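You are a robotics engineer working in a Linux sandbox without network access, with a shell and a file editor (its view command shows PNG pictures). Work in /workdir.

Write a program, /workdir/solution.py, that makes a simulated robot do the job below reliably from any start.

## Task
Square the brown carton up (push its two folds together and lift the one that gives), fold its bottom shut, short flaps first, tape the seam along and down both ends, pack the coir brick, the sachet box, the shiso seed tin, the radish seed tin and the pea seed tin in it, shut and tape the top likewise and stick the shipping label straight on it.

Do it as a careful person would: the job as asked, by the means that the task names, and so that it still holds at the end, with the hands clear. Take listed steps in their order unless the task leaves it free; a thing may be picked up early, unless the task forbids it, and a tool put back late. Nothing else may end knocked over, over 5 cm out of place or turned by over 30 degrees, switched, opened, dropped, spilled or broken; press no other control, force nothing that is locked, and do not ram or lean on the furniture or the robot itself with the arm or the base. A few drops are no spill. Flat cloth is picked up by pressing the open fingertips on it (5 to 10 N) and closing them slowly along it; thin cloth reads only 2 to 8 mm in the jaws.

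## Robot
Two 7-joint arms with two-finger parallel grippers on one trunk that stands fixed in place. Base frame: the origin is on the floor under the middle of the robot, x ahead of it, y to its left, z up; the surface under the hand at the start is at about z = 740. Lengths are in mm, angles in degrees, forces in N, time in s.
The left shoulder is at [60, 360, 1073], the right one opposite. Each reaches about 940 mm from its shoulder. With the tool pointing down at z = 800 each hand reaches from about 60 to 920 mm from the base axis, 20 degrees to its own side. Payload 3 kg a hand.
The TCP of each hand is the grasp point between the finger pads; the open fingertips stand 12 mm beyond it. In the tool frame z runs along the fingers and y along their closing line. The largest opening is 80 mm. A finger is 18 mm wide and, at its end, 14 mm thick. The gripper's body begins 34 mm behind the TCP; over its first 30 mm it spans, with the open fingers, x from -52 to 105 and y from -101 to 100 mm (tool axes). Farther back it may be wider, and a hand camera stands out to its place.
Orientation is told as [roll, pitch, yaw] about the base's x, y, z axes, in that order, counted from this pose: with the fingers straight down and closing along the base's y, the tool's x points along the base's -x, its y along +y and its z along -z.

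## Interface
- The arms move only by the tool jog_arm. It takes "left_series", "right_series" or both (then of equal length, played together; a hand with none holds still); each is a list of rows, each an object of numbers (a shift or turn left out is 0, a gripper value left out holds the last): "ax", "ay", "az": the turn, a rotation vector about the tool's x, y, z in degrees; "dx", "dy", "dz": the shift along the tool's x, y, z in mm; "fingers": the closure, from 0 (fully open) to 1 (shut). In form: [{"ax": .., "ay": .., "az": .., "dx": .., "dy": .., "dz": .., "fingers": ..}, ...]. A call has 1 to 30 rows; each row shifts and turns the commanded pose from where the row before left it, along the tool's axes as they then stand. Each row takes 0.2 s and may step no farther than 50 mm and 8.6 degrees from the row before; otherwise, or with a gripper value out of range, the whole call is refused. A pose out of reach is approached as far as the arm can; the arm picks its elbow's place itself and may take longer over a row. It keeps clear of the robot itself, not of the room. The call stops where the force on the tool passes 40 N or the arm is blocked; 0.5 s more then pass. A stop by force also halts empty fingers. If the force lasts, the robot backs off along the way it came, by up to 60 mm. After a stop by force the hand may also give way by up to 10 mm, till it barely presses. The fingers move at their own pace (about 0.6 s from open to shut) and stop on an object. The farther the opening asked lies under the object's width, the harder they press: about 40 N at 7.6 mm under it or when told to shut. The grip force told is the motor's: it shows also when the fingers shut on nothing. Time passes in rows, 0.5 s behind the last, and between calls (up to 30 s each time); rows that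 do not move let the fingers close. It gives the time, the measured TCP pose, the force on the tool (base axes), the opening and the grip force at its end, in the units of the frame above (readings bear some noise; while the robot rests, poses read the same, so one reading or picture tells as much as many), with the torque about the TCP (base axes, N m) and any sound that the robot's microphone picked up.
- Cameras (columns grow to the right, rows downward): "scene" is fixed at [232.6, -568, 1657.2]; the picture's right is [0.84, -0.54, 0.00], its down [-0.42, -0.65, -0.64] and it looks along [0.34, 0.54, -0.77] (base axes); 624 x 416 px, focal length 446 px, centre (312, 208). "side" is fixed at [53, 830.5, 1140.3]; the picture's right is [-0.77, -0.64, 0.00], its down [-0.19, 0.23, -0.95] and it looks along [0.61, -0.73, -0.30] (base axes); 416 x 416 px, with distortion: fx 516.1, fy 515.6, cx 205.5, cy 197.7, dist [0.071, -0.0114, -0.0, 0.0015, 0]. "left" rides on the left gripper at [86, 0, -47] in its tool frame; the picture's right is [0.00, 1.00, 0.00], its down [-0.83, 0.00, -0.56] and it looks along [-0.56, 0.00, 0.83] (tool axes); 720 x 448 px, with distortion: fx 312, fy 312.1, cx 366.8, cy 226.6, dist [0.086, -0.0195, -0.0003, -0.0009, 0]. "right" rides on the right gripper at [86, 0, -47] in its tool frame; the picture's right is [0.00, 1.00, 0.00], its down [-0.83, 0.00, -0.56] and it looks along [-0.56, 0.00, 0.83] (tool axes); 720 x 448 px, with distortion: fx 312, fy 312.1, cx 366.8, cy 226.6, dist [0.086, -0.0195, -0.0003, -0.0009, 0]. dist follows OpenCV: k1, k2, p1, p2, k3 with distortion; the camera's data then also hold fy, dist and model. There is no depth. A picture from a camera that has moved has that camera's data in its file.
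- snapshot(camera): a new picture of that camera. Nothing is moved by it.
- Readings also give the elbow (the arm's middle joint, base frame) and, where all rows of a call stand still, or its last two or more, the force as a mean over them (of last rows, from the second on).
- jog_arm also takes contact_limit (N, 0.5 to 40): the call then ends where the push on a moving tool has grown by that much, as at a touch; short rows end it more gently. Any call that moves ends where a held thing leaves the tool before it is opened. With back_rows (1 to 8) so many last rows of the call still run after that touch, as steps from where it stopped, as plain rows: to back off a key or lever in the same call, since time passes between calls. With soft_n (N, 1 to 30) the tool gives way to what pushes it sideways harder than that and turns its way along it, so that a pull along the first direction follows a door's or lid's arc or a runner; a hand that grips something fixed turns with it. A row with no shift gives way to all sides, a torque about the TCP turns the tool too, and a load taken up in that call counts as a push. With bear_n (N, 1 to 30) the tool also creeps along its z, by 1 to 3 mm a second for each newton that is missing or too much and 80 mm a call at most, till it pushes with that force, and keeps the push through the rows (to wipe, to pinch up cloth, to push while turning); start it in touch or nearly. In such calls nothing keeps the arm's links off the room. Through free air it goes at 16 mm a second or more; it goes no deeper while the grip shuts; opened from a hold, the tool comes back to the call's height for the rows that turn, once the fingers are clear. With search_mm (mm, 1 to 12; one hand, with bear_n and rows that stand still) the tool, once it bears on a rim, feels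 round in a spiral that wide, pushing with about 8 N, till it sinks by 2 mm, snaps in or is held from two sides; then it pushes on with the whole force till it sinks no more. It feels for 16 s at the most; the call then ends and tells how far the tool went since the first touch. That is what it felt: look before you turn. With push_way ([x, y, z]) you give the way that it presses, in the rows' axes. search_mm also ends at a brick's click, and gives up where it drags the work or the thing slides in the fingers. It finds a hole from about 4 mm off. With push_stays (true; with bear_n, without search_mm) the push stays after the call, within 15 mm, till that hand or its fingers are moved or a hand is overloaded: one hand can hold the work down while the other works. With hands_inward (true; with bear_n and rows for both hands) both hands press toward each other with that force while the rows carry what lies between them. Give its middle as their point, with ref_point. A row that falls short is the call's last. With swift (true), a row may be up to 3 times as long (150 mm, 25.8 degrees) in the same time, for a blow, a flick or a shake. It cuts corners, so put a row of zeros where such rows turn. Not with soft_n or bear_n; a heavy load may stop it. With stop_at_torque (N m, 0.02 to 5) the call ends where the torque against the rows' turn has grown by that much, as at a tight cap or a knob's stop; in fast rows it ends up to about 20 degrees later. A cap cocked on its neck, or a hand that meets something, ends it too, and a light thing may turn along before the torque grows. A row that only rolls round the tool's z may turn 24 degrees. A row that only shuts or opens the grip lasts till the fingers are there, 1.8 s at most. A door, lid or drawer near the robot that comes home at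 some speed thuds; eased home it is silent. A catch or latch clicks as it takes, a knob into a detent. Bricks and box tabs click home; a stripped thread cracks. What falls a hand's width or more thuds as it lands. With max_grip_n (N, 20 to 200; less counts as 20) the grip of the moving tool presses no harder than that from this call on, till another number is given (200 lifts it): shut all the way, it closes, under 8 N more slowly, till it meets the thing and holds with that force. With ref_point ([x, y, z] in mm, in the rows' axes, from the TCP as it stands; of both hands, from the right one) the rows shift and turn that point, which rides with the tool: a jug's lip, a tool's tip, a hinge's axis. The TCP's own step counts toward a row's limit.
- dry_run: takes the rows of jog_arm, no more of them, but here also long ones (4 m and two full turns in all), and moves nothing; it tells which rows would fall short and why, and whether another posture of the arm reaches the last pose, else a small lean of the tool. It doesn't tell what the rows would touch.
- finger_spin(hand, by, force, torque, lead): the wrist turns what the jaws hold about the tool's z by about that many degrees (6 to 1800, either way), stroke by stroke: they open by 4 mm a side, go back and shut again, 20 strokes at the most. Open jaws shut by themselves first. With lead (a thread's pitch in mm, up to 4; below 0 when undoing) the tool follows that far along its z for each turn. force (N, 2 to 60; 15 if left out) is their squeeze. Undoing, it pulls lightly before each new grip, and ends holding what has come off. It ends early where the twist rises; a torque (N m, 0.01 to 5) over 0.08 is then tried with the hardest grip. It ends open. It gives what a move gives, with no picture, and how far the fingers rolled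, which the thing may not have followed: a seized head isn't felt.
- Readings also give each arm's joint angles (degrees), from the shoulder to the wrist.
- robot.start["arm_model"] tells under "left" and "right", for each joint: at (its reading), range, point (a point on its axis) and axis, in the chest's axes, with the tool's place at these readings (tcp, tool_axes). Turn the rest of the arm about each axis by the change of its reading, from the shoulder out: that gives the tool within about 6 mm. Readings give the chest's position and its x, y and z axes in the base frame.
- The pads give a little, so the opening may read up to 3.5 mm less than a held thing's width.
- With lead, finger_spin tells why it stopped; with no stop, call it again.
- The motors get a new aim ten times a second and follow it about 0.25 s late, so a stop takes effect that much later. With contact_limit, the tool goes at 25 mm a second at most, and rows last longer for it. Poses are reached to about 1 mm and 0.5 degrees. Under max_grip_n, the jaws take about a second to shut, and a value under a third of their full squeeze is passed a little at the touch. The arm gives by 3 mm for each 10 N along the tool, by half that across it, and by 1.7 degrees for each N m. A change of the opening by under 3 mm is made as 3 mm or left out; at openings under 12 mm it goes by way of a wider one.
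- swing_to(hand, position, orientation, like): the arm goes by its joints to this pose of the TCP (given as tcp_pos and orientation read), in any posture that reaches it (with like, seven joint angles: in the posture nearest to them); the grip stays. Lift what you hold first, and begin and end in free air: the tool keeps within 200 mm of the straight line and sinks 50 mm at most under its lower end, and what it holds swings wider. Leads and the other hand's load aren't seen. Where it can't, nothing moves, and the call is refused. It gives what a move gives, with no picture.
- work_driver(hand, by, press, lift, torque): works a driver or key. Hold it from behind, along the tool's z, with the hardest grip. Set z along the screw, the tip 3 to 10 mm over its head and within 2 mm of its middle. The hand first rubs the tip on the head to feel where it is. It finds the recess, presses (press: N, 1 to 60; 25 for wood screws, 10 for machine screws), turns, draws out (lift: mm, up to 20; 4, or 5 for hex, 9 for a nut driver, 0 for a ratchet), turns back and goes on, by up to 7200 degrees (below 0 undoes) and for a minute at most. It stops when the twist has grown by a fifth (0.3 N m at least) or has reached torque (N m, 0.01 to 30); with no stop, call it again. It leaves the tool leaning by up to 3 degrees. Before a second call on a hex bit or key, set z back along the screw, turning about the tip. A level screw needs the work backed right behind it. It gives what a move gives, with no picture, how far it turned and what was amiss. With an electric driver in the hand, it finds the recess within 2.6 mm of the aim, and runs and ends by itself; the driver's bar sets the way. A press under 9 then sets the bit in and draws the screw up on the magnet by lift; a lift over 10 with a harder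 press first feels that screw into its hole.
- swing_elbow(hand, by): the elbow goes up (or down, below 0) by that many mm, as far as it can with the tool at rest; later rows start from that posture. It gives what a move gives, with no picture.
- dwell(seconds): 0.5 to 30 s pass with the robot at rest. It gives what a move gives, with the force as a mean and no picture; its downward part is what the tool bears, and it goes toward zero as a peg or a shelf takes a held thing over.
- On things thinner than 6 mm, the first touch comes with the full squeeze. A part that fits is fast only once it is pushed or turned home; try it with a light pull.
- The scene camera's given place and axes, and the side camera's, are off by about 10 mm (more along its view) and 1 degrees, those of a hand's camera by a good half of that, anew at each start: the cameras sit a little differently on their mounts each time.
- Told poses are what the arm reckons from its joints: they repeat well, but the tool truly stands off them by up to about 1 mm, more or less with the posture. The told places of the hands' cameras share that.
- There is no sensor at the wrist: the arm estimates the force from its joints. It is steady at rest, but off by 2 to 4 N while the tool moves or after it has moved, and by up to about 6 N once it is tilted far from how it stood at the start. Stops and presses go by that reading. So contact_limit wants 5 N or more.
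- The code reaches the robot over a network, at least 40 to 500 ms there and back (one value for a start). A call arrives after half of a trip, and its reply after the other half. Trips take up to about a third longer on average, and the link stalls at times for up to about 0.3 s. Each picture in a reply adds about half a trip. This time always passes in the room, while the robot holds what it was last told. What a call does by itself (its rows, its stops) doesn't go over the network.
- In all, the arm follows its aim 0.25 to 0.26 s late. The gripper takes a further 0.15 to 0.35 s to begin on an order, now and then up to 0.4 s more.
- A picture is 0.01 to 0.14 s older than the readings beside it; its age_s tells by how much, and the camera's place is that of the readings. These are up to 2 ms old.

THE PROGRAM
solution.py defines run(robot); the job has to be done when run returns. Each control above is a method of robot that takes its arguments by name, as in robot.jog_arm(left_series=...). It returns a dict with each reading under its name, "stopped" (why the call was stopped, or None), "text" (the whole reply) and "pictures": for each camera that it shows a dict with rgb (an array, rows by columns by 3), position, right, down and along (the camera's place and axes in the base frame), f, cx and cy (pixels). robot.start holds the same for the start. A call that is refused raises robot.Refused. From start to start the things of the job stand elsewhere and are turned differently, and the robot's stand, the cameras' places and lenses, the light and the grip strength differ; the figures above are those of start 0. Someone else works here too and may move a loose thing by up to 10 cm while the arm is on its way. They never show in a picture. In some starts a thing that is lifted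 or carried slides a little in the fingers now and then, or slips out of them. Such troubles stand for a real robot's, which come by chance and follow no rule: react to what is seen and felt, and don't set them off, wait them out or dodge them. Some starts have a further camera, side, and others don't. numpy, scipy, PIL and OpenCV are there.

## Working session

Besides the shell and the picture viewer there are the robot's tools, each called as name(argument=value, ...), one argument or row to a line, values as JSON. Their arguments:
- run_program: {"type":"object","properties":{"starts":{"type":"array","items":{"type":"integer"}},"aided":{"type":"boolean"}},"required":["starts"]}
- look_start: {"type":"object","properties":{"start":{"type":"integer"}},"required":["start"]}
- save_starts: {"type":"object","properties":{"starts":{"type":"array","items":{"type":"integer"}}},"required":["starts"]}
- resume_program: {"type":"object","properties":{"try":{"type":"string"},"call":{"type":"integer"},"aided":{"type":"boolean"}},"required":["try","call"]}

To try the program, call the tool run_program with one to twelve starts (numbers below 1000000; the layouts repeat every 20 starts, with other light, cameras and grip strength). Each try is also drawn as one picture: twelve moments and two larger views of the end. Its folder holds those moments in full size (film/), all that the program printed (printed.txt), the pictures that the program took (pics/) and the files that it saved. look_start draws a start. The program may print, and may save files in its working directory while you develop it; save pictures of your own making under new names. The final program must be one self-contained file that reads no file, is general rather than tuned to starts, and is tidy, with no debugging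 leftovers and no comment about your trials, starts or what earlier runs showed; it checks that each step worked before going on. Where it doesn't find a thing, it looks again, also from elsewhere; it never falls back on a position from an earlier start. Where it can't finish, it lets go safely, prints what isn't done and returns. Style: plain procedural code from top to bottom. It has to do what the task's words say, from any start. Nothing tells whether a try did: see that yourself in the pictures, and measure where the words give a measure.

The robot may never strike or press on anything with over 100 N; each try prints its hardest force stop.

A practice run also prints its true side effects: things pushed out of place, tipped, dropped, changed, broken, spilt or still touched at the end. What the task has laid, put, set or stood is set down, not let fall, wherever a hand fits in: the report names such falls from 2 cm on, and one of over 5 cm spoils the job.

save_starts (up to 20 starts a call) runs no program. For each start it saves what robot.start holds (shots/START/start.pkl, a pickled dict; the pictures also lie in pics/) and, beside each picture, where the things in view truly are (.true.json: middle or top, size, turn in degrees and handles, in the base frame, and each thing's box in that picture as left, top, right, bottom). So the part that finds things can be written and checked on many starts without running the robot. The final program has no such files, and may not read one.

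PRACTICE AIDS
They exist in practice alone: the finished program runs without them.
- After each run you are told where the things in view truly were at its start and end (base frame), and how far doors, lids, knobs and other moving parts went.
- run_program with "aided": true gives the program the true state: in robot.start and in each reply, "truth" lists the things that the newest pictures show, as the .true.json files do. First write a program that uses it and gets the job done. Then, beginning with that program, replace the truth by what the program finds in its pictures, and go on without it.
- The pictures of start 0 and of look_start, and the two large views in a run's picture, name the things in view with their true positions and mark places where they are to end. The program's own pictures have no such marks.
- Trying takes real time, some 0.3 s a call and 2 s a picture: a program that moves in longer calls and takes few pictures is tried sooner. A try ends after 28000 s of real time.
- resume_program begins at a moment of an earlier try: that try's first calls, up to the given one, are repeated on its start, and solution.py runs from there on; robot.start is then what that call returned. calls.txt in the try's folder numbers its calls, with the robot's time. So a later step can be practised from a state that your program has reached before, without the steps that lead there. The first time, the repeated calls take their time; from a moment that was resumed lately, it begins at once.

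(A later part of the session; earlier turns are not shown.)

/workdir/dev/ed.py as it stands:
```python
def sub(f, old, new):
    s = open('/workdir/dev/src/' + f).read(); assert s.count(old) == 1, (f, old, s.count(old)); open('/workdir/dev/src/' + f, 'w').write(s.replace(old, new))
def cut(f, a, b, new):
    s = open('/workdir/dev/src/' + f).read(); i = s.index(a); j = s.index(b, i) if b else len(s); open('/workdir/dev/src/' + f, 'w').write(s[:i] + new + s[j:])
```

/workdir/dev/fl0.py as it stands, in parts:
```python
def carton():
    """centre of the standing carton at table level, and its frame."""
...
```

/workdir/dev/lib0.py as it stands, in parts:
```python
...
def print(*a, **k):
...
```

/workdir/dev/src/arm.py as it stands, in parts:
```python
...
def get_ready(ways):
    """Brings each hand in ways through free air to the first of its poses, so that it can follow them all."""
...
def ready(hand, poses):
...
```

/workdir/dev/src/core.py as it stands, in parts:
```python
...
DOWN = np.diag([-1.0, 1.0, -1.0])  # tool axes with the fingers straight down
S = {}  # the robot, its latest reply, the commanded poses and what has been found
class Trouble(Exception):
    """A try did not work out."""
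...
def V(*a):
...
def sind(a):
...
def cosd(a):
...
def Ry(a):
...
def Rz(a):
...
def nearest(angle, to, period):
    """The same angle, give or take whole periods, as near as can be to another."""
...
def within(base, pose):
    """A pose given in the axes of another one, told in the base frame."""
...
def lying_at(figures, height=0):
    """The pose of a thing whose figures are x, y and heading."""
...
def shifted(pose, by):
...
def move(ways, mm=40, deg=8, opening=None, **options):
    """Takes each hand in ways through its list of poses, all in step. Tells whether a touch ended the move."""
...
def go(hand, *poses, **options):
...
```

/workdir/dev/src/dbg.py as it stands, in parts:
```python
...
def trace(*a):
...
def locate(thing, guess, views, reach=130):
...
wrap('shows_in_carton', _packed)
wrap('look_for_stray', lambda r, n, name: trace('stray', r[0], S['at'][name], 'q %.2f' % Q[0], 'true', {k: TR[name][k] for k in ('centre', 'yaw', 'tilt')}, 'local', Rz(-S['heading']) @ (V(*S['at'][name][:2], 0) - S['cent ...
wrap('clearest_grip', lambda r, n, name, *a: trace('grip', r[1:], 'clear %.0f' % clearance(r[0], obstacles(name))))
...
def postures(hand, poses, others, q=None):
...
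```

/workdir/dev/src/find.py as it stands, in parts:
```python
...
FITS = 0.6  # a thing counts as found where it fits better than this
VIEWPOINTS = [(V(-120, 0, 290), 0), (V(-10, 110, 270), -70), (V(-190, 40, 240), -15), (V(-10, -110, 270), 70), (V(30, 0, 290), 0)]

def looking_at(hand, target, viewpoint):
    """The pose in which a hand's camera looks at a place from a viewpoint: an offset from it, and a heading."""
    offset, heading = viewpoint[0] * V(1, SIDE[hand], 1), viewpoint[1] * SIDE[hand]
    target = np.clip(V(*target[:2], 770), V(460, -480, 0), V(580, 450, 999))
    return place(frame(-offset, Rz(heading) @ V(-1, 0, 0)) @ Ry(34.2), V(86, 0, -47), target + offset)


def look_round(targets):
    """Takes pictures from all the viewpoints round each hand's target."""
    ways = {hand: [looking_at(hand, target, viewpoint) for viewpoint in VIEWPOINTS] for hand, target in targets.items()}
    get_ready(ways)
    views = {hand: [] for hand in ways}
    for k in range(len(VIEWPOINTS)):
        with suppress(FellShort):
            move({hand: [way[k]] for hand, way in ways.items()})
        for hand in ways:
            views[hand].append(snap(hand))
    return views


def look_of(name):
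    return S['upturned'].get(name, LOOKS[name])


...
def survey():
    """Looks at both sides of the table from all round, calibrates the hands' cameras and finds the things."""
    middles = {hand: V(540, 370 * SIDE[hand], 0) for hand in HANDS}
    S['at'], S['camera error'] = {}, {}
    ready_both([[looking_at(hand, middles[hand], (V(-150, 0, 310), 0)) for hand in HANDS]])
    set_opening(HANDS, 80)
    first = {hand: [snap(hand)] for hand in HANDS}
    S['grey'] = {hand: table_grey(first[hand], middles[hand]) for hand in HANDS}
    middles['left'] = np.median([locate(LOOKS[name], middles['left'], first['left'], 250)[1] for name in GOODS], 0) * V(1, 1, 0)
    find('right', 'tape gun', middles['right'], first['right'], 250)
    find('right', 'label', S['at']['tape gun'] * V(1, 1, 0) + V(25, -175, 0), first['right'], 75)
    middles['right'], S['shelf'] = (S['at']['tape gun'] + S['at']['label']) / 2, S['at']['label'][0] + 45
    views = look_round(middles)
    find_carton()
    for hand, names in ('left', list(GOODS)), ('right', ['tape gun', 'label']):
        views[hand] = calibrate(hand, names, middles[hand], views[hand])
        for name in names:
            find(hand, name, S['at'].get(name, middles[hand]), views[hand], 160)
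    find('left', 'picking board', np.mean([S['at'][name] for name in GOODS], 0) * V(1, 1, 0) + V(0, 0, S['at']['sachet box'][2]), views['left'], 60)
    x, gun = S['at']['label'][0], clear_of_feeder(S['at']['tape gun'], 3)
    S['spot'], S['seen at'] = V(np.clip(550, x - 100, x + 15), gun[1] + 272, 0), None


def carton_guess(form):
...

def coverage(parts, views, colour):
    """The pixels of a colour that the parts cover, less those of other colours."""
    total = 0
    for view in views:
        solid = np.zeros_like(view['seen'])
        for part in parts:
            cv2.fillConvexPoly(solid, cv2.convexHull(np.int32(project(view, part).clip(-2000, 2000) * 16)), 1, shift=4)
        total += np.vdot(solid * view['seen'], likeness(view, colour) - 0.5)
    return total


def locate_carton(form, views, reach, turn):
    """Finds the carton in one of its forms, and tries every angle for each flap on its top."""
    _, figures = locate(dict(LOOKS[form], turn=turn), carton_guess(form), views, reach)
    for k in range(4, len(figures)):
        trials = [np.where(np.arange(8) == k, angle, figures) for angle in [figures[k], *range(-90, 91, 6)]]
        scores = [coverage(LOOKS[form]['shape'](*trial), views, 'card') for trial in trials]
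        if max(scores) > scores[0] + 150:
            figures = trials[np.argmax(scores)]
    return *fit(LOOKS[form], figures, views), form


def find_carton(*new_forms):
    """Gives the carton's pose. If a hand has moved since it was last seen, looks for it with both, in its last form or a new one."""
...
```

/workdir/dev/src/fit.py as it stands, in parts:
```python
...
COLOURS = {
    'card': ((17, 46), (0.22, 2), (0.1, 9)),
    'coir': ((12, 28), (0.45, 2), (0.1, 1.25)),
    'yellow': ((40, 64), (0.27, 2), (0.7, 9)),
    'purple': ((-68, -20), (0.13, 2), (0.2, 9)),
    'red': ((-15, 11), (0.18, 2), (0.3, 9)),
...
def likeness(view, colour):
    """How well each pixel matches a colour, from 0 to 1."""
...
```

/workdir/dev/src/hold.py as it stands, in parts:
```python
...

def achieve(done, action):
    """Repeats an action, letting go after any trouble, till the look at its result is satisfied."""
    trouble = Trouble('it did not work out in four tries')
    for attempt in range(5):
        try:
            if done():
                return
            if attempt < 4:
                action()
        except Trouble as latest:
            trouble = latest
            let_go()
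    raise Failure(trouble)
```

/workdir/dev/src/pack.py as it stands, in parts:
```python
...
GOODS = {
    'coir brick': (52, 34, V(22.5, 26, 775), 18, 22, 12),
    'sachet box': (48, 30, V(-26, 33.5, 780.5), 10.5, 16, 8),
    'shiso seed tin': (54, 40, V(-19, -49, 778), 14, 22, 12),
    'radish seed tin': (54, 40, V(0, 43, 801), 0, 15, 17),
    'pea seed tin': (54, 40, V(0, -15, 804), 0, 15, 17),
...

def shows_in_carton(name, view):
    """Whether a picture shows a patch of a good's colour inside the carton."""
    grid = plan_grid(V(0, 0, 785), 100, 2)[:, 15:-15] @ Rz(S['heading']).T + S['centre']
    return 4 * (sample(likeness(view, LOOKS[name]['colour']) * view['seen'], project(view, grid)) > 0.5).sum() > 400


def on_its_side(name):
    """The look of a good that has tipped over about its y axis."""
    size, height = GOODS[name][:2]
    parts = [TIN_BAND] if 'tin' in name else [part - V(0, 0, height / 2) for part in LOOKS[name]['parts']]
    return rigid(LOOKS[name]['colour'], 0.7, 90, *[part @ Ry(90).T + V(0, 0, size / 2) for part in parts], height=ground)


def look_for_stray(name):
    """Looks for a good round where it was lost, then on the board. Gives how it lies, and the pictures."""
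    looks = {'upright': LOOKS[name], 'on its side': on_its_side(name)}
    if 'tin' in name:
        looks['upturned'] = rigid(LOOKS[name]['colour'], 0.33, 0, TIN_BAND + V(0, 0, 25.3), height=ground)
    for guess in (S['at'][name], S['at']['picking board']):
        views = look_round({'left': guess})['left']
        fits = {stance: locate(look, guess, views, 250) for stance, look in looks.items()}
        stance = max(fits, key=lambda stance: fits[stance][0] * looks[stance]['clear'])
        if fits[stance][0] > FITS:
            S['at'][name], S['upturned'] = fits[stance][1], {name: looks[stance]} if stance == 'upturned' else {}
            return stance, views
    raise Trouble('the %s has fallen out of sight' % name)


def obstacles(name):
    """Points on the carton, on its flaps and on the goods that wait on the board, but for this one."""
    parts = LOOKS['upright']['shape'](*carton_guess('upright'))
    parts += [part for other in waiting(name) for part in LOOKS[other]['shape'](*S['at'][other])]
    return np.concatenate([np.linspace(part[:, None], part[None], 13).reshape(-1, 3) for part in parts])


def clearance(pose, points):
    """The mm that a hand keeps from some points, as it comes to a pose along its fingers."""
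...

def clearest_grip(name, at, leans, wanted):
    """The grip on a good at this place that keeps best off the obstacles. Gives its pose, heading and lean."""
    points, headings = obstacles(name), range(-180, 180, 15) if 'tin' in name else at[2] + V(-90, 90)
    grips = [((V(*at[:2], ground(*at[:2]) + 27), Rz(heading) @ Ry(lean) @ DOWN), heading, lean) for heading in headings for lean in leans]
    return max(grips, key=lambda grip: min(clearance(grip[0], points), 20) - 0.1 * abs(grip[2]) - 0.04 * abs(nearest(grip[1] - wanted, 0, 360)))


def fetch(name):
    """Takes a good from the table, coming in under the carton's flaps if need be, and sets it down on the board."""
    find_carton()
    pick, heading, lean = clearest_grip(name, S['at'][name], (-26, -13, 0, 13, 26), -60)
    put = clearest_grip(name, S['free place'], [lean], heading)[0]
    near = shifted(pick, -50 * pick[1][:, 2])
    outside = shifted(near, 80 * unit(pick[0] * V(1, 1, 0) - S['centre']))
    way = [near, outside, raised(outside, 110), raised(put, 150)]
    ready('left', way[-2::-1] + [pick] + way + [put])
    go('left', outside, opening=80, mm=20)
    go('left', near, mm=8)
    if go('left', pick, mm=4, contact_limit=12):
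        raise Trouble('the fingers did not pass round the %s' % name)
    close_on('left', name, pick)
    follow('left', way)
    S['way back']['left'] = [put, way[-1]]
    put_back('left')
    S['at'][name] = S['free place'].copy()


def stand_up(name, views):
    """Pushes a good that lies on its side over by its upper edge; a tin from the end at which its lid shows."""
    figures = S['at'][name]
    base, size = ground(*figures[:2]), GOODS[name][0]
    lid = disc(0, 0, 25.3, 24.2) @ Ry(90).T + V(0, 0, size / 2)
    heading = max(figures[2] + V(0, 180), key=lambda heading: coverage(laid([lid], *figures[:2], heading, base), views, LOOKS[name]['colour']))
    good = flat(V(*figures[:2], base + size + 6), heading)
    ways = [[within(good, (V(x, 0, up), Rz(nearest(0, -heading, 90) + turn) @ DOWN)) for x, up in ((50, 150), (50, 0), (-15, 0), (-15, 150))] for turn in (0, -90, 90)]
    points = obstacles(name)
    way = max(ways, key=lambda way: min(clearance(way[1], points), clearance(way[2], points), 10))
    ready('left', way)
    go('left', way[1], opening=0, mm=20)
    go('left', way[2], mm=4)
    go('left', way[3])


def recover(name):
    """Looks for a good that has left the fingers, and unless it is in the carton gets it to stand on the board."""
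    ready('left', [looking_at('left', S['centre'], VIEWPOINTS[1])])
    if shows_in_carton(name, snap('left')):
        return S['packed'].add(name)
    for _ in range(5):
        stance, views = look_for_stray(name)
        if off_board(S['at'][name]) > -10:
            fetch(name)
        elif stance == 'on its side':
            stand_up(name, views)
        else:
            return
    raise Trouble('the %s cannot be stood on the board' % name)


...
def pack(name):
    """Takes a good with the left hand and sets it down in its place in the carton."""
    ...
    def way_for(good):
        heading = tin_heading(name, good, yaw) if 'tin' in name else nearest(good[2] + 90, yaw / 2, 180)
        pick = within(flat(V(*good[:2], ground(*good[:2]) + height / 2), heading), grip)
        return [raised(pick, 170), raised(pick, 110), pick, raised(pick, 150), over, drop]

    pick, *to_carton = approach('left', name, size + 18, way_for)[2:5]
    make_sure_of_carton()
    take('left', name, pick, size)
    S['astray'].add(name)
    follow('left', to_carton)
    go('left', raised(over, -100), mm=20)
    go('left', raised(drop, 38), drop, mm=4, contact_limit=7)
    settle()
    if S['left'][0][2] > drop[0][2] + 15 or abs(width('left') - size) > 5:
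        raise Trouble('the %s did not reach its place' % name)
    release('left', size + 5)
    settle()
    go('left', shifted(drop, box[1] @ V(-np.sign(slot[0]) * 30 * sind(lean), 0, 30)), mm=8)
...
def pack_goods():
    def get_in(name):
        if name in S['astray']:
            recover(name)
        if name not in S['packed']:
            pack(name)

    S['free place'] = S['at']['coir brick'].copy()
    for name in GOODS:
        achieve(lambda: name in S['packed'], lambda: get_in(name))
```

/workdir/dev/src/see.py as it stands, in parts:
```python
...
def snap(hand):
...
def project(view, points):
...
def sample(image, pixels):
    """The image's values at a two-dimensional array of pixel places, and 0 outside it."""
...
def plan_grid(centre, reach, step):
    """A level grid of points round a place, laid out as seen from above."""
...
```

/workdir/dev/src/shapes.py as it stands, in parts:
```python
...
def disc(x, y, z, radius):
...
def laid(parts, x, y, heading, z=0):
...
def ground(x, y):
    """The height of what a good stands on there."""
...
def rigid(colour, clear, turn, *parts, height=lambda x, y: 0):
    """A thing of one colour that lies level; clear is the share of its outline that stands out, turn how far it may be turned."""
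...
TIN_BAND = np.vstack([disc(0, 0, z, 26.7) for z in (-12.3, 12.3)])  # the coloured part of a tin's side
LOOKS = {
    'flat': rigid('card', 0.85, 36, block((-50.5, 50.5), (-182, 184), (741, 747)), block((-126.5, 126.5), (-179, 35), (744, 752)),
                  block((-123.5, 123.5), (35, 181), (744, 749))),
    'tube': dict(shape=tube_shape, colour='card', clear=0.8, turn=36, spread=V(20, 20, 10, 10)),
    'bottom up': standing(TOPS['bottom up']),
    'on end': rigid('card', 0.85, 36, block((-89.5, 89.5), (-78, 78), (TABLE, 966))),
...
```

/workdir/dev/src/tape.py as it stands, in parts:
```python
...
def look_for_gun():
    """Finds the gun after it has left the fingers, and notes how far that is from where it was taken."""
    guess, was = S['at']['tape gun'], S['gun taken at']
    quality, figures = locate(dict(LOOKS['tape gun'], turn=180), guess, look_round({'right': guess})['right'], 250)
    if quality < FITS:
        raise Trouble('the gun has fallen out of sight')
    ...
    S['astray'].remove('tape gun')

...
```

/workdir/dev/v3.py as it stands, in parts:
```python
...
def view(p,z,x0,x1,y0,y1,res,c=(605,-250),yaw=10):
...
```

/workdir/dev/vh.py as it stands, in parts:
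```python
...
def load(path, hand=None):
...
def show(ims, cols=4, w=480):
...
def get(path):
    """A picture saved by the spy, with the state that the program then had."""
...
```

```bash
cd /workdir/dev; python3 - <<'E'
from vh import *
S['upturned']={}
import glob
fs=['/workdir/runs/117_start212/p0526l_recover.pkl']
for d in sorted(glob.glob('/workdir/runs/1[01][0-9]_start*')):
    p=sorted(glob.glob(d+'/p*l_pack.pkl'))
    if p and d.split('/')[-1][:3] not in('113','114','116','117','118'): fs.append(p[0])
ims=[]
for f in fs:
    v=get(f)
    grid = plan_grid(V(0, 0, 785), 100, 2)[:, 15:-15] @ Rz(S['heading']).T + S['centre']
    out=[]
    for sat in (0.25,0.3,0.35):
        COLOURS['t']=((-999,999),(-1,sat),(0.6,9)); v['likeness'].pop('t',None)
        out.append(4*(sample(likeness(v,'t')*v['seen'],project(v,grid))>0.5).sum())
    print(f[13:],S['packed'],out,4*(sample(likeness(v,'coir')*v['seen'],project(v,grid))>0.5).sum(), 4*(sample(likeness(v,'white')*v['seen'],project(v,grid))>0.5).sum())
    ims.append(np.clip(v['rgb'],0,255).astype(np.uint8)[:,:,::-1])
show(ims,4,400)
E
```

```text
/117_start212/p0526l_recover.pkl set() [np.int64(0), np.int64(0), np.int64(292)] 1920 0
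/101_start22/p0579l_pack.pkl [] [np.int64(2100), np.int64(2320), np.int64(2548)] 2788 1812
/106_start30/p0054l_pack.pkl {'sachet box', 'coir brick'} [np.int64(1776), np.int64(1920), np.int64(2792)] 1852 1076
/108_start30/p0198l_pack.pkl {'shiso seed tin', 'sachet box', 'coir brick'} [np.int64(5332), np.int64(5956), np.int64(7184)] 1764 3528
/109_start204/p0515l_pack.pkl set() [np.int64(2256), np.int64(2356), np.int64(2448)] 2268 1768
/110_start207/p0607l_pack.pkl set() [np.int64(2208), np.int64(2384), np.int64(2604)] 2308 1848
/110_start213/p0539l_pack.pkl set() [np.int64(2228), np.int64(2352), np.int64(2424)] 2332 1924
/112_start205/p0591l_pack.pkl set() [np.int64(2268), np.int64(2496), np.int64(2572)] 2644 2012
/112_start212/p0518l_pack.pkl set() [np.int64(2244), np.int64(2368), np.int64(2508)] 3008 1768
/112_start217/p0498l_pack.pkl set() [np.int64(2320), np.int64(2456), np.int64(3576)] 2524 2000
```

View /tmp/m.png

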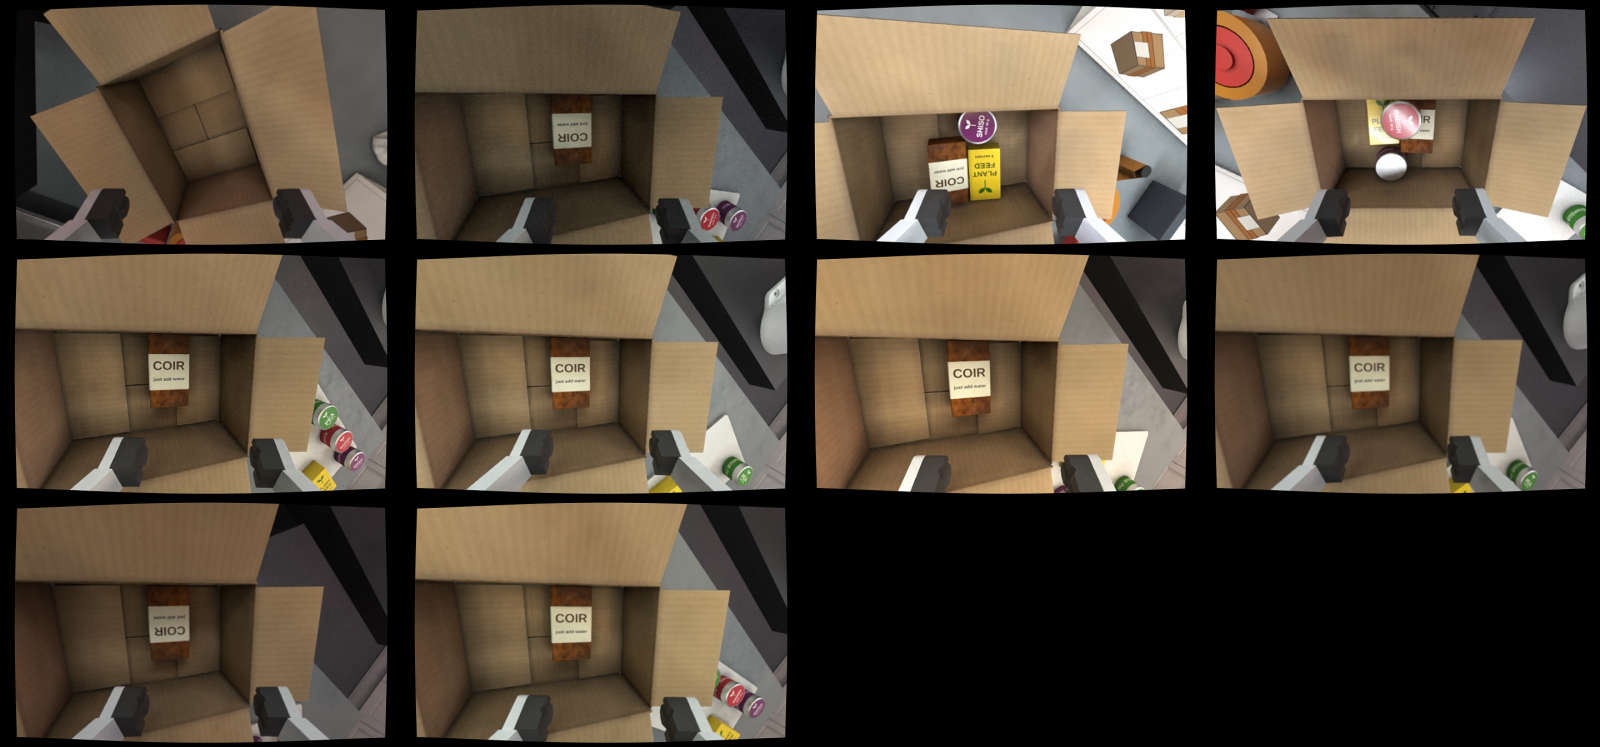

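```bash
cd /workdir/dev; python3 - <<'E'
from ed import *
cut('pack.py', "def shows_in_carton", "def on_its_side", '''def patch(view, colour, grid):
    """The area of a grid with 2 mm meshes that shows a colour."""
    return 4 * (sample(likeness(view, colour) * view['seen'], project(view, grid)) > 0.5).sum()


def shows_in_carton(name, view):
    """Whether a picture shows a good inside the carton. Shaded card looks like coir, so the brick is told by its paper band."""
    grid = plan_grid(V(0, 0, 785), 100, 2)[:, 15:-15] @ Rz(S['heading']).T + S['centre']
    return patch(view, 'white' if name == 'coir brick' else LOOKS[name]['colour'], grid) > 400


def past_carton(view):
    """The same picture, with what the open carton's mouth and flaps cover masked out."""
    body, *top_flaps = LOOKS['upright']['shape'](*carton_guess('upright'))
    return dict(view, seen=view['seen'] * (1 - silhouette([body[1::2], *top_flaps], view)))


''')
cut('pack.py', "def look_for_stray", "def obstacles", '''def look_for_stray(name):
    """Looks for a good round where it was lost, then under the carton's flaps, then on the board. Gives how it lies, and the pictures."""
    looks = {'upright': LOOKS[name], 'on its side': on_its_side(name)}
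    if 'tin' in name:
        looks['upturned'] = rigid(LOOKS[name]['colour'], 0.33, 0, TIN_BAND + V(0, 0, 25.3), height=ground)
    for guess, viewpoints in (S['at'][name], VIEWPOINTS), (S['centre'] + V(0, 90, 0), LOW_VIEWPOINTS), (S['at']['picking board'], VIEWPOINTS):
        views = [past_carton(view) for view in look_round({'left': guess}, viewpoints)['left']]
        areas = [patch(view, LOOKS[name]['colour'], plan_grid(V(*guess[:2], 770), 250, 2)) for view in views]
        views = [view for view, area in zip(views, areas) if area >= 0.25 * max(areas)]
        fits = {stance: locate(look, guess, views, 250) for stance, look in looks.items()}
        stance = max(fits, key=lambda stance: fits[stance][0] * looks[stance]['clear'])
        if fits[stance][0] > FITS:
            S['at'][name], S['upturned'] = fits[stance][1], {name: looks[stance]} if stance == 'upturned' else {}
            return stance, views
    raise Trouble('the %s has fallen out of sight' % name)


''')
cut('pack.py', "def clearest_grip", "def fetch", '''def clearest_grip(name, at, leans, wanted):
    """Of the grips within reach on a good at this place, the one that keeps best off the obstacles. Gives its pose, heading and lean."""
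    def merit(grip):
        pose, heading, lean = grip
        return min(clearance(pose, points), 20) - 0.1 * abs(lean) - 0.04 * abs(nearest(heading - wanted, 0, 360))

    points, headings = obstacles(name), range(-180, 180, 15) if 'tin' in name else at[2] + V(-90, 90)
    grips = [((V(*at[:2], ground(*at[:2]) + 27), Rz(heading) @ Ry(lean) @ DOWN), heading, lean) for heading in headings for lean in leans]
    for grip in sorted(grips, key=merit, reverse=True):
        if postures('left', [shifted(grip[0], V(30, 0, 160)), grip[0]], [S['right']] * 2)[1].min(1).max() > 3:
            return grip
    raise Trouble('the %s lies out of reach' % name)


''')
sub('pack.py', '''sets it down on the board."""
    find_carton()
''', '''sets it down on the board."""
''')
sub('pack.py', '''    ready('left', [looking_at('left', S['centre'], VIEWPOINTS[1])])
''', '''    find_carton()
    ready('left', [looking_at('left', S['centre'], VIEWPOINTS[1])])
''')
sub('pack.py', '''            fetch(name)
''', '''            fetch(name)
            find_carton()
''')
sub('pack.py', "lambda: get_in(name))", "lambda: get_in(name), 6)")
sub('hold.py', '''def achieve(done, action):''', '''def achieve(done, action, tries=4):''')
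sub('hold.py', '''    trouble = Trouble('it did not work out in four tries')
    for attempt in range(5):''', '''    trouble = Trouble('it did not work out in %d tries' % tries)
    for attempt in range(tries + 1):''')
sub('hold.py', "if attempt < 4:", "if attempt < tries:")
sub('find.py', '''

def looking_at''', '''LOW_VIEWPOINTS = [(V(-154, 184, 220), -50), (V(0, 240, 220), -90), (V(184, 154, 220), -125)]


def looking_at''')
cut('find.py', "def look_round", "def look_of", '''def look_round(targets, viewpoints):
    """Takes pictures from these viewpoints round each hand's target."""
    ways = {hand: [looking_at(hand, target, viewpoint) for viewpoint in viewpoints] for hand, target in targets.items()}
    get_ready(ways)
    views = {hand: [] for hand in ways}
    for k in range(len(viewpoints)):
        with suppress(FellShort):
            move({hand: [way[k]] for hand, way in ways.items()})
        for hand in ways:
            views[hand].append(snap(hand))
    return views


''')
sub('find.py', "look_round(middles)", "look_round(middles, VIEWPOINTS)")
sub('tape.py', "look_round({'right': guess})", "look_round({'right': guess}, VIEWPOINTS)")
cut('find.py', "def coverage", "def locate_carton", '''def silhouette(parts, view):
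    solid = np.zeros_like(view['seen'])
    for part in parts:
        cv2.fillConvexPoly(solid, cv2.convexHull(np.int32(project(view, part).clip(-2000, 2000) * 16)), 1, shift=4)
    return solid


def coverage(parts, views, colour):
    """The pixels of a colour that the parts cover, less those of other colours."""
    return sum(np.vdot(silhouette(parts, view) * view['seen'], likeness(view, colour) - 0.5) for view in views)


''')
E
cat > /tmp/a.py <<'E'
import sys; sys.path.insert(0,'/workdir/dev')
from vh import *
import re
S['upturned']={}
worst={n:0 for n in GOODS}; least={n:1e9 for n in GOODS}
for d in sorted(glob.glob('/workdir/runs/1[01][0-9]_start*')):
    if d.split('/')[-1][:3] in ('117','114','113'): continue
    for f in sorted(glob.glob(d+'/p*l_pack.pkl')):
        v=get(f); grid = plan_grid(V(0, 0, 785), 100, 2)[:, 15:-15] @ Rz(S['heading']).T + S['centre']
        names=list(GOODS); k=len(S['packed'])
        for j,n in enumerate(names):
            a=patch(v,'white' if j==0 else LOOKS[n]['colour'],grid)
            if j>k: worst[n]=max(worst[n],a)
            if j==k: least[n]=min(least[n],a)
print(worst,least)
# stray sets
for d in ['108_start30','114_start212','117_start212','118_start212']:
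    fs=sorted(glob.glob('/workdir/runs/%s/p*l_look_round.pkl'%d))
    for i in range(0,len(fs),5):
        vs=[get(f) for f in fs[i:i+5]]
        name=[n for n in GOODS if n not in S['packed']][0]; t=vs[-1]['all'][name]
        guess=S['at'][name] if np.linalg.norm(vs[0]['camera'][0][:2]+V(120,0)-np.clip(S['at'][name][:2],(460,-480),(580,450)))<20 else S['at']['picking board']
        if np.linalg.norm(guess[:2]-t['centre'][:2])>280: continue
        looks = {'upright': LOOKS[name], 'on its side': on_its_side(name)}
        if 'tin' in name: looks['upturned'] = rigid(LOOKS[name]['colour'], 0.33, 0, TIN_BAND + V(0, 0, 25.3), height=ground)
        views=[past_carton(v) for v in vs]
        areas = [patch(view, LOOKS[name]['colour'], plan_grid(V(*guess[:2], 770), 250, 2)) for view in views]
        views = [view for view, area in zip(views, areas) if area >= 0.25 * max(areas)]
        fits = {stance: locate(look, guess, views, 250) for stance, look in looks.items()}
        stance = max(fits, key=lambda stance: fits[stance][0] * looks[stance]['clear'])
        print(fs[i][14:-16],name[:5],[int(a) for a in areas],' '.join('%.2f'%(fits[s][0]*looks[s]['clear']) for s in fits),stance,'%.2f'%fits[stance][0],fits[stance][1][:2]-t['centre'][:2],t['tilt'])
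E
python3 /tmp/a.py
```

```text
{'coir brick': 0, 'sachet box': 0, 'shiso seed tin': 0, 'radish seed tin': np.int64(76), 'pea seed tin': np.int64(84)} {'coir brick': np.int64(1768), 'sachet box': np.int64(2760), 'shiso seed tin': np.int64(1464), 'radish seed tin': np.int64(2040), 'pea seed tin': np.int64(2388)}
108_start30/p0017 shiso [404, 112, 908, 508, 0] 0.19 0.24 0.43 upturned 1.30 [-0.5 -0.6] 180
108_start30/p0107 radis [2532, 1876, 3724, 2344, 692] 0.23 0.59 0.39 on its side 0.84 [ 4.3 -0. ] 88
108_start30/p0155 radis [1340, 2024, 2888, 480, 684] 0.25 0.72 0.39 on its side 1.03 [ 1.5 -6.3] 88
114_start212/p0851 pea s [1732, 1592, 2152, 388, 1488] 0.32 0.64 0.31 on its side 0.92 [4.6 4.5] 88
114_start212/p0905 pea s [1108, 1536, 1624, 628, 1468] 0.22 0.69 0.23 on its side 0.98 [2.9 5.1] 88
114_start212/p0933 pea s [504, 1548, 1584, 288, 1464] 0.18 0.68 0.20 on its side 0.98 [2.1 4.8] 88
114_start212/p0989 pea s [1848, 1492, 1888, 444, 1528] 0.33 0.70 0.36 on its side 1.00 [1.8 4.9] 88
114_start212/p1043 pea s [1208, 1576, 1932, 980, 1500] 0.26 0.60 0.27 on its side 0.86 [2.  4.6] 88
114_start212/p1071 pea s [288, 1560, 1872, 168, 1456] 0.27 0.84 0.28 on its side 1.20 [2.2 4.8] 88
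114_start212/p1097 pea s [276, 1560, 1920, 124, 1460] 0.27 0.83 0.26 on its side 1.19 [2.  4.8] 88
114_start212/p1125 pea s [392, 1560, 1932, 92, 1468] 0.24 0.83 0.28 on its side 1.19 [1.8 4.7] 88
114_start212/p1151 pea s [520, 1568, 1924, 64, 1480] 0.20 0.73 0.25 on its side 1.04 [2.1 4.9] 88
114_start212/p1177 pea s [668, 1572, 1936, 44, 1468] 0.19 0.73 0.22 on its side 1.04 [2.  4.7] 88
114_start212/p1205 pea s [764, 1536, 1904, 28, 1460] 0.20 0.75 0.24 on its side 1.08 [2.  4.7] 88
114_start212/p1231 pea s [940, 1552, 1940, 12, 1436] 0.17 0.77 0.25 on its side 1.09 [2.1 5. ] 88
114_start212/p1257 pea s [1188, 1560, 1928, 0, 1388] 0.22 0.76 0.21 on its side 1.09 [2.  4.8] 88
114_start212/p1285 pea s [1320, 1528, 1912, 0, 1392] 0.21 0.77 0.24 on its side 1.10 [2.  4.8] 88
117_start212/p0565 sache [2608, 3504, 5464, 0, 64] 1.00 0.32 upright 1.05 [ 1.6 -0.5] 0
117_start212/p0601 sache [5280, 4800, 6476, 4812, 4396] 1.00 0.50 upright 1.05 [1.1 0.4] 0
117_start212/p0646 sache [4, 4524, 2920, 0, 1808] 0.97 0.33 upright 1.02 [2.1 0.3] 0
117_start212/p0675 sache [4792, 4600, 5596, 4400, 4328] 0.79 0.38 upright 0.84 [2.  0.3] 0
117_start212/p0706 sache [4840, 4616, 5596, 4460, 4324] 0.81 0.36 upright 0.85 [2.1 0.4] 0
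117_start212/p0820 shiso [2472, 1428, 3092, 2292, 1908] 0.90 0.36 0.58 upright 1.00 [2.1 0.3] 0
117_start212/p0867 shiso [404, 2288, 2580, 4, 940] 0.97 0.30 0.60 upright 1.08 [ 1.2 -0.6] 0
117_start212/p0902 shiso [420, 2208, 2616, 0, 932] 1.00 0.40 0.60 upright 1.11 [ 1.2 -0.5] 0
117_start212/p0939 shiso [324, 2000, 2564, 0, 616] 0.96 0.46 0.69 upright 1.07 [ 1.3 -0.4] 0
117_start212/p0977 shiso [2668, 2356, 3220, 2416, 1924] 0.88 0.39 0.55 upright 0.97 [2.1 0.6] 0
117_start212/p1024 shiso [1256, 1932, 1536, 224, 916] 0.97 0.41 0.67 upright 1.08 [ 1.  -0.4] 0
117_start212/p1062 shiso [712, 2088, 1716, 544, 1064] 0.88 0.44 0.69 upright 0.98 [ 1.1 -0. ] 0
117_start212/p1101 shiso [2680, 2352, 3244, 2416, 1928] 0.87 0.38 0.57 upright 0.96 [1.9 0.5] 0
117_start212/p1177 radis [2872, 2764, 3532, 2792, 1700] 0.98 0.36 0.54 upright 1.08 [2.3 0.5] 0
117_start212/p1228 radis [0, 2420, 0, 0, 0] 1.00 0.85 0.54 upright 1.11 [ 1.6 -0.7] 0
117_start212/p1263 radis [0, 2428, 0, 0, 0] 1.00 0.82 0.86 upright 1.11 [ 1.6 -0.5] 0
117_start212/p1298 radis [0, 2400, 0, 0, 0] 0.94 0.85 0.88 upright 1.05 [ 1.1 -0.4] 0
118_start212/p0651 pea s [2044, 2396, 3436, 2636, 712] 0.84 0.32 0.57 upright 0.93 [1.9 0.7] 0
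118_start212/p1145 pea s [724, 2448, 3784, 888, 4] 0.99 0.45 0.51 upright 1.10 [1.6 0.8] 0
118_start212/p1297 pea s [0, 900, 0, 816, 0] 0.22 0.30 0.49 upturned 1.50 [1.3 0.7] 180
118_start212/p1326 pea s [664, 448, 1244, 476, 0] 0.14 0.22 0.42 upturned 1.28 [0.9 0.1] 180
```

```bash
cd /workdir/dev; python3 - <<'E'
from ed import *
cut('pack.py', "def look_for_stray", "def obstacles", '''def toward_lid(name, figures, views):
    """The figures of a lying tin's middle, headed toward its lid, from those of its coloured band."""
    lid = disc(0, 0, 25.3, 24.2) @ Ry(90).T + V(0, 0, ground(*figures[:2]) + 27)
    heading = max(figures[2] + V(0, 180), key=lambda heading: coverage(laid([lid], *figures[:2], heading), views, LOOKS[name]['colour']))
    return V(figures[0] + 5.3 * cosd(heading), figures[1] + 5.3 * sind(heading), heading)


def look_for_stray(name):
    """Looks for a good round where it was lost, then under the carton's flaps, then on the board. Gives how it lies."""
    looks = {'upright': LOOKS[name], 'on its side': on_its_side(name)}
    if 'tin' in name:
        looks['upturned'] = rigid(LOOKS[name]['colour'], 0.33, 0, TIN_BAND + V(0, 0, 25.3), height=ground)
    for guess, viewpoints in (S['at'][name], VIEWPOINTS), (S['centre'] + V(0, 90, 0), LOW_VIEWPOINTS), (S['at']['picking board'], VIEWPOINTS):
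        views = [past_carton(view) for view in look_round({'left': guess}, viewpoints)['left']]
        areas = [patch(view, LOOKS[name]['colour'], plan_grid(V(*guess[:2], 770), 250, 2)) for view in views]
        views = [view for view, area in zip(views, areas) if area >= 0.25 * max(areas)]
        fits = {stance: locate(look, guess, views, 250) for stance, look in looks.items()}
        stance = max(fits, key=lambda stance: fits[stance][0] * looks[stance]['clear'])
        quality, figures = fits[stance]
        if quality > FITS:
            S['at'][name] = toward_lid(name, figures, views) if stance == 'on its side' and 'tin' in name else figures
            S['upturned'] = {name: looks[stance]} if stance == 'upturned' else {}
            return stance
    raise Trouble('the %s has fallen out of sight' % name)


''')
cut('pack.py', "def stand_up", "def recover", '''def stand_up(name):
    """Pushes a good that lies on its side over by its upper edge; a tin from its lid's end."""
    figures, points = S['at'][name], obstacles(name)
    good = lying_at(figures, ground(*figures[:2]) + GOODS[name][0] + 6)
    ways = [[within(good, (V(x, 0, up), Rz(nearest(0, -figures[2], 90) + turn) @ DOWN)) for x, up in ((45, 150), (45, 0), (-20, 0), (-20, 150))]
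            for turn in (0, -90, 90)]
    way = max(ways, key=lambda way: min(clearance(way[1], points), clearance(way[2], points), 10))
    ready('left', way)
    go('left', way[1], opening=0, mm=20)
    go('left', way[2], mm=4)
    go('left', way[3])


''')
sub('pack.py', "stance, views = look_for_stray(name)", "stance = look_for_stray(name)")
sub('pack.py', "stand_up(name, views)", "stand_up(name)")
sub('pack.py', '''    S['astray'].add(name)
    follow''', '''    follow''')
sub('pack.py', '''        if name not in S['packed']:
            pack(name)
''', '''        if name not in S['packed']:
            S['astray'].add(name)
            pack(name)
''')
sub('pack.py', "Looks for a good that has left the fingers, and unless", "Looks for a good after a failed try, and unless")
sub('dbg.py', "trace('stray', r[0], ", "trace('stray', r, ")
E
cat kin.py | head -60; cat kin_stub.py | head -70
```

```text
# whole job on a kinematic stand-in: python3 kin.py layouts [NAME=value ...]
import sys, pickle, inspect, os, warnings, collections
os.environ['OMP_NUM_THREADS'] = '1'; os.environ['OPENBLAS_NUM_THREADS'] = '1'; warnings.simplefilter('ignore')
from multiprocessing import Pool
def one(arg):
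    s, sets = arg
    G = {}
    for f in 'core arm see fit shapes find hold square carry flaps tape pack label job'.split(): exec(compile(open('/workdir/dev/src/%s.py' % f).read(), f, 'exec'), G)
    exec(compile(open('/workdir/dev/kin_stub.py').read(), 'stub', 'exec'), G)
    for a in sets: exec(a, G)
    return G['simulate'](s)
if __name__ == '__main__':
    L = pickle.load(open('/workdir/dev/layouts.pkl', 'rb'))
    ss = sorted(L) if sys.argv[1] == 'all' else eval('[%s]' % sys.argv[1])
    with Pool(2) as p:
        for out in p.imap(one, [(s, sys.argv[2:]) for s in ss]): print(out, flush=True)
import pickle, inspect, collections, os
LIMITS = ['q1', 'q2', 'q3', 'q4', 'q5', 'q6', 'q7', 'de', 'ms', 'co', 'tb', 'sh', 'aa', 'jp', 'AA']
START = pickle.load(open('/workdir/shots/0/start.pkl', 'rb'))
NCALL = [0]; SHOW = 7; W = {}; LOG = collections.OrderedDict(); COUNT = collections.Counter(); STAGE = ['']; NEAR = {}
UPTO = 99
class Fake:
    Refused = ValueError
    def __init__(self):
        self.q = {h: np.array(START[h + '_joint angles'], float) for h in HANDS}
        self.start = START; self.sg = {}
    def reply(self, text=''):
        r = dict(stopped=None, text=text, clock=0)
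        for h in HANDS:
            p, R = self.pose[h]
            r.update({h + '_tcp_pos': p, h + '_orientation': Rot.from_matrix(R @ DOWN).as_euler('xyz', degrees=True), h + '_joint angles': self.q[h], h + '_force': V(0, 0, 0), h + '_gripper_width': WIDTH[0], h + '_grasp_force': 40})
        return r
    def note(self, hands, miss):
        f, names = sys._getframe(2), []
        while f: names.append(f.f_code.co_name); f = f.f_back
        who = next(n for n in names if n not in ('act', 'move', 'go', 'both', 'ready', 'ready_both', 'get_ready', 'prepare', 'withdraw', 'work_flaps', 'carry', 'swing', '<genexpr>', 'set_opening', 'settle', 'approach'))
        balls = {h: limbs(h, self.q[h][None])[0] for h in HANDS}
        apart = min(np.linalg.norm(balls[h][:6, None] - balls[OTHER[h]][None, :], axis=2).min() for h in HANDS)
        for h in hands:
            l = np.r_[leeway(h, self.q[h][None], V(0, 0, 9999)[None])[0], -miss[h] if miss[h] > 3 else 120 * self.sg[h], (apart - 170) / 2]
            key = (STAGE[0], who[:9], h[0])
            if l.min() < LOG.get(key, (999,))[0]:
                D = np.linalg.norm(balls['left'][:, None] - balls['right'], axis=2); D[6:, 6:] = 999
                LOG[key] = (l.min(), LIMITS[l.argmin()] + (str([int(i) for i in np.unravel_index(D.argmin(), D.shape)]) + str([int(balls[k][1][1]) for k in HANDS]) if LIMITS[l.argmin()] == 'AA' else ''))
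    def jog_arm(self, **k):
        NCALL[0] += 1
        hands = [h for h in HANDS if h + '_series' in k]
        for i in range(len(k[hands[0] + '_series'])):
            miss = {}
            for h in hands:
                r = k[h + '_series'][i]; p, R = self.pose[h]
                self.pose[h] = p + R @ V(*[r.get(a, 0) for a in ('dx', 'dy', 'dz')]), R @ Rot.from_rotvec(np.radians([r.get(a, 0) for a in ('ax', 'ay', 'az')])).as_matrix()
                q = self.q[h][None]
                for t in fractions((p, R), self.pose[h], 10, 2): q, m, sg = solve(h, between((p, R), self.pose[h], t), q, 1)
                q, m, sg = solve(h, self.pose[h], q, 2)
                if m[0] > 3: q, m, sg = solve(h, self.pose[h], q, 4)
                self.q[h], miss[h] = q[0], m[0]; self.sg[h] = sg[0]
            if i % 3 == 0 or i == len(k[hands[0] + '_series']) - 1: self.note(hands, miss)
        return self.reply()
    def swing_to(self, hand, position, orientation, like):
        COUNT[hand] += 1; self.q[hand] = np.array(like)
        self.pose[hand] = V(*position), Rot.from_euler('xyz', orientation, degrees=True).as_matrix() @ DOWN
        return self.reply()
    def dwell(self, seconds): return self.reply()
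import sys
def nothing(*a, **k): pass
snap = table_grey = make_sure_of_carton = nothing
def bare_half_is_next(): find_carton(); return not TRUE['taped']
WIDTH = [50]
_take = take
def take(hand, name, pick, size): WIDTH[0] = size; _take(hand, name, pick, size)
def calibrate(hand, names, guess, views): return views
def shows_in_carton(*a): return True
TRUE = {}
def locate(thing, guess, views, reach=0):
    name = [n for n in LOOKS if LOOKS[n] is thing]
    return 1, TRUE[name[0]].copy() if name else guess
def locate_carton(form, views, *a):
    if 'flat' in TRUE: return 1, TRUE.pop('flat'), 'flat'
    return (1 if form == TRUE['form'] else 0), carton_guess(form), form
def after(name, then):
    f = globals()[name]
    def wrapper(*a, **k):
        r = f(*a, **k); then(*a, **k); return r
    globals()[name] = wrapper
for _n, _f in ('square_up', 'tube'), ('stand_bottom_up', 'bottom up'), ('stand_on_end', 'on end'), ('stand_upright', 'upright'):
```

```bash
cd /workdir/dev; sed -n 70,140p kin_stub.py; python3 -c "
import pickle; L=pickle.load(open('layouts.pkl','rb')); print(L[10])"
```

```text
for _n, _f in ('square_up', 'tube'), ('stand_bottom_up', 'bottom up'), ('stand_on_end', 'on end'), ('stand_upright', 'upright'):
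    after(_n, lambda _f=_f: (TRUE.update(form=_f), S.update(flaps=np.zeros(4))))
after('tape_half', lambda: TRUE.update(taped=True))
after('swivel', lambda *a, **k: k.get('ends') == -90 and TRUE.update(taped=False))
after('open_top', lambda: TRUE.update(taped=False))
after('stick_label', lambda: TRUE.update(labelled=True))
_drag = drag_gun
def drag_gun(to):
    global find
    f, n = find, [0]
    def find(hand, name, guess, views, reach=0):
        n[0] += 1
        if n[0] == 2: TRUE['tape gun'] = to.copy()
        f(hand, name, guess, views)
    NEAR.setdefault('drag', (to - S['at']['tape gun']).round().tolist())
    _drag(to); find = f
def half_is_taped(): find_carton(); return TRUE['taped']
def is_labelled(): find_carton(); return TRUE['labelled']
def feel_for(pose_at, toward): go('right', pose_at(0)); return 0
def simulate(s):
    W.update(pickle.load(open('/workdir/dev/layouts.pkl', 'rb'))[s])
    fig = lambda n, o=0: V(*W[n]['centre'][:2], nearest(W[n]['yaw'] + o, 0, 180))
    TRUE.update({n: fig(n) for n in [*GOODS, 'picking board']}, form='flat', taped=False, labelled=False, label=fig('shipping label', 90))
    TRUE['tape gun'] = V(*W['red tape gun']['centre'][:2], W['red tape gun']['yaw'])
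    c = fig('brown carton', 90); TRUE['flat'] = c + Rz(c[2]) @ V(0, -75, 0)
    gun = TRUE['tape gun'].copy()
    robot = Fake(); begin(robot); robot.pose = {h: S[h] for h in HANDS}
    for k, (what, step) in enumerate(STEPS[:UPTO]):
        STAGE[0] = str(k); step()
    return '%d L%s G%s %s spot %s sw %s: ' % (s, S['at']['label'][:2].astype(int), gun.astype(int), NEAR, S['spot'][:2].astype(int), list(COUNT.values())) + ', '.join('%s/%s/%s %.0f%s' % (*k, *v) for k, v in LOG.items() if v[0] < SHOW)
def verbose(stage, whos, hand='right'):
    np.set_printoptions(precision=0, suppress=True, linewidth=200)
    old = Fake.note
    def note(self, hands, miss):
        f, names = sys._getframe(1), []
        while f: names.append(f.f_code.co_name); f = f.f_back
        w = [n for n in names if n in whos]
        if STAGE[0] == stage and w and hand in hands: print(w[0], self.pose[hand][0], self.q[hand], '%.0f' % miss[hand])
        old(self, hands, miss)
    Fake.note = note

def plans():
    global postures
    old = postures
    def postures(hand, poses, others, q=None):
        r = old(hand, poses, others, q); i = r[1].min(1).argmax()
        print(STAGE[0], hand, 'direct' if q is not None else 'best', '%.0f%s' % (r[1][i].min(), LIMITS[r[1][i].argmin()]), r[0][i][0].round(), poses[-2][0].round())
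        return r
{'brown carton': {'name': 'brown carton', 'centre': [648.0, 204.0, 742.0], 'size': [220.0, 101.0, 4.0], 'yaw': -78.0, 'tilt': 0, 'foot_top_z': [740.0, 743.0]}, 'coir brick': {'name': 'coir brick', 'centre': [548.0, 431.0, 763.0], 'size': [52.0, 100.0, 34.0], 'yaw': 103.0, 'tilt': 0, 'foot_top_z': [746.0, 780.0]}, 'brown carton inside': {'name': 'brown carton inside', 'top': [604.0, 195.0, 818.0], 'size': [208.0, 138.0], 'yaw': -78.0}, 'sachet box': {'name': 'sachet box', 'centre': [686.0, 456.0, 761.0], 'size': [48.0, 85.0, 30.0], 'yaw': 96.0, 'tilt': 0, 'foot_top_z': [746.0, 776.0]}, 'shiso seed tin': {'name': 'shiso seed tin', 'centre': [691.0, 553.0, 766.0], 'size': [54.0, 54.0, 40.0], 'yaw': 92.0, 'tilt': 0, 'foot_top_z': [746.0, 786.0]}, 'radish seed tin': {'name': 'radish seed tin', 'centre': [600.0, 536.0, 766.0], 'size': [54.0, 54.0, 40.0], 'yaw': 102.0, 'tilt': 0, 'foot_top_z': [746.0, 786.0]}, 'pea seed tin': {'name': 'pea seed tin', 'centre': [510.0, 520.0, 766.0], 'size': [54.0, 54.0, 40.0], 'yaw': 112.0, 'tilt': 0, 'foot_top_z': [746.0, 786.0]}, 'shipping label': {'name': 'shipping label', 'centre': [700.0, -362.0, 815.0], 'size': [76.0, 100.0, 0.0], 'yaw': -85.0, 'tilt': 0, 'foot_top_z': [814.0, 816.0]}, 'brown carton back bottom flap': {'name': 'brown carton back bottom flap', 'centre': [592.0, 39.0, 751.0], 'handles': [[571.0, -2.0, 751.0]], 'moves': 'turns', 'axis': [0.21, -0.98, 0.0], 'pivot': [630.0, 47.0, 751.0], 'now': 0.0, 'shut_open': [90.0, 0.0]}, 'brown carton right bottom flap': {'name': 'brown carton right bottom flap', 'centre': [603.0, 6.0, 744.0], 'handles': [[569.0, 23.0, 744.0]], 'moves': 'turns', 'axis': [-0.21, 0.98, -0.03], 'pivot': [641.0, 14.0, 744.0], 'now': -0.0, 'shut_open': [90.0, 0.0]}, 'picking board': {'name':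 'picking board', 'centre': [609.0, 489.0, 743.0], 'size': [190.0, 280.0, 6.0], 'yaw': 100.0, 'tilt': 0, 'foot_top_z': [740.0, 746.0]}, 'brown carton front bottom flap': {'name': 'brown carton front bottom flap', 'centre': [561.0, 186.0, 742.0], 'handles': [[524.0, 214.0, 742.0]], 'moves': 'turns', 'axis': [-0.21, 0.98, 0.0], 'pivot': [598.0, 194.0, 742.0], 'now': 0.0, 'shut_open': [90.0, 0.0]}, 'brown carton left bottom flap': {'name': 'brown carton left bottom flap', 'centre': [557.0, 221.0, 748.0], 'handles': [[533.0, 191.0, 749.0]], 'moves': 'turns', 'axis': [0.21, -0.98, 0.03], 'pivot': [595.0, 229.0, 748.0], 'now': 0.0, 'shut_open': [90.0, 0.0]}, 'brown carton back wall': {'name': 'brown carton back wall', 'centre': [679.0, 58.0, 751.0], 'moves': 'turns', 'axis': [-0.98, -0.21, 0.0], 'pivot': [702.0, -50.0, 749.0], 'now': 178.0, 'shut_open': [90.0, 0.0]}, 'red tape gun': {'name': 'red tape gun', 'centre': [620.0, -154.0, 769.0], 'size': [307.0, 125.0, 58.0], 'yaw': 10.0, 'tilt': 0, 'foot_top_z': [740.0, 798.0], 'handles': [[531.0, -188.0, 769.0]]}, 'brown carton left wall': {'name': 'brown carton left wall', 'centre': [640.0, 239.0, 748.0], 'moves': 'turns', 'axis': [-0.98, -0.21, 0.0], 'pivot': [656.0, 165.0, 749.0], 'now': 2.0, 'shut_open': [90.0, 0.0]}, 'label feeder': {'name': 'label feeder', 'centre': [733.0, -360.0, 777.0], 'size': [120.0, 118.0, 75.0], 'yaw': -85.0, 'tilt': 0, 'foot_top_z': [740.0, 815.0]}, 'brown carton left top flap': {'name': 'brown carton left top flap', 'centre': [723.0, 257.0, 748.0], 'handles': [[752.0, 263.0, 748.0]], 'moves': 'turns', 'axis': [-0.21, 0.98, -0.03], 'pivot': [686.0, 248.0, 748.0], 'now': 0.0, 'shut_open': [90.0, 0.0]}, 'brown carton front top flap': {'name': 'brown carton front top flap', 'centre': [734.0, 223.0, 742.0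], 'handles': [[764.0, 229.0, 742.0]], 'moves': 'turns', 'axis': [0.21, -0.98, 0.0], 'pivot': [697.0, 215.0, 742.0], 'now': 0.0, 'shut_open': [90.0, 0.0]}}
```

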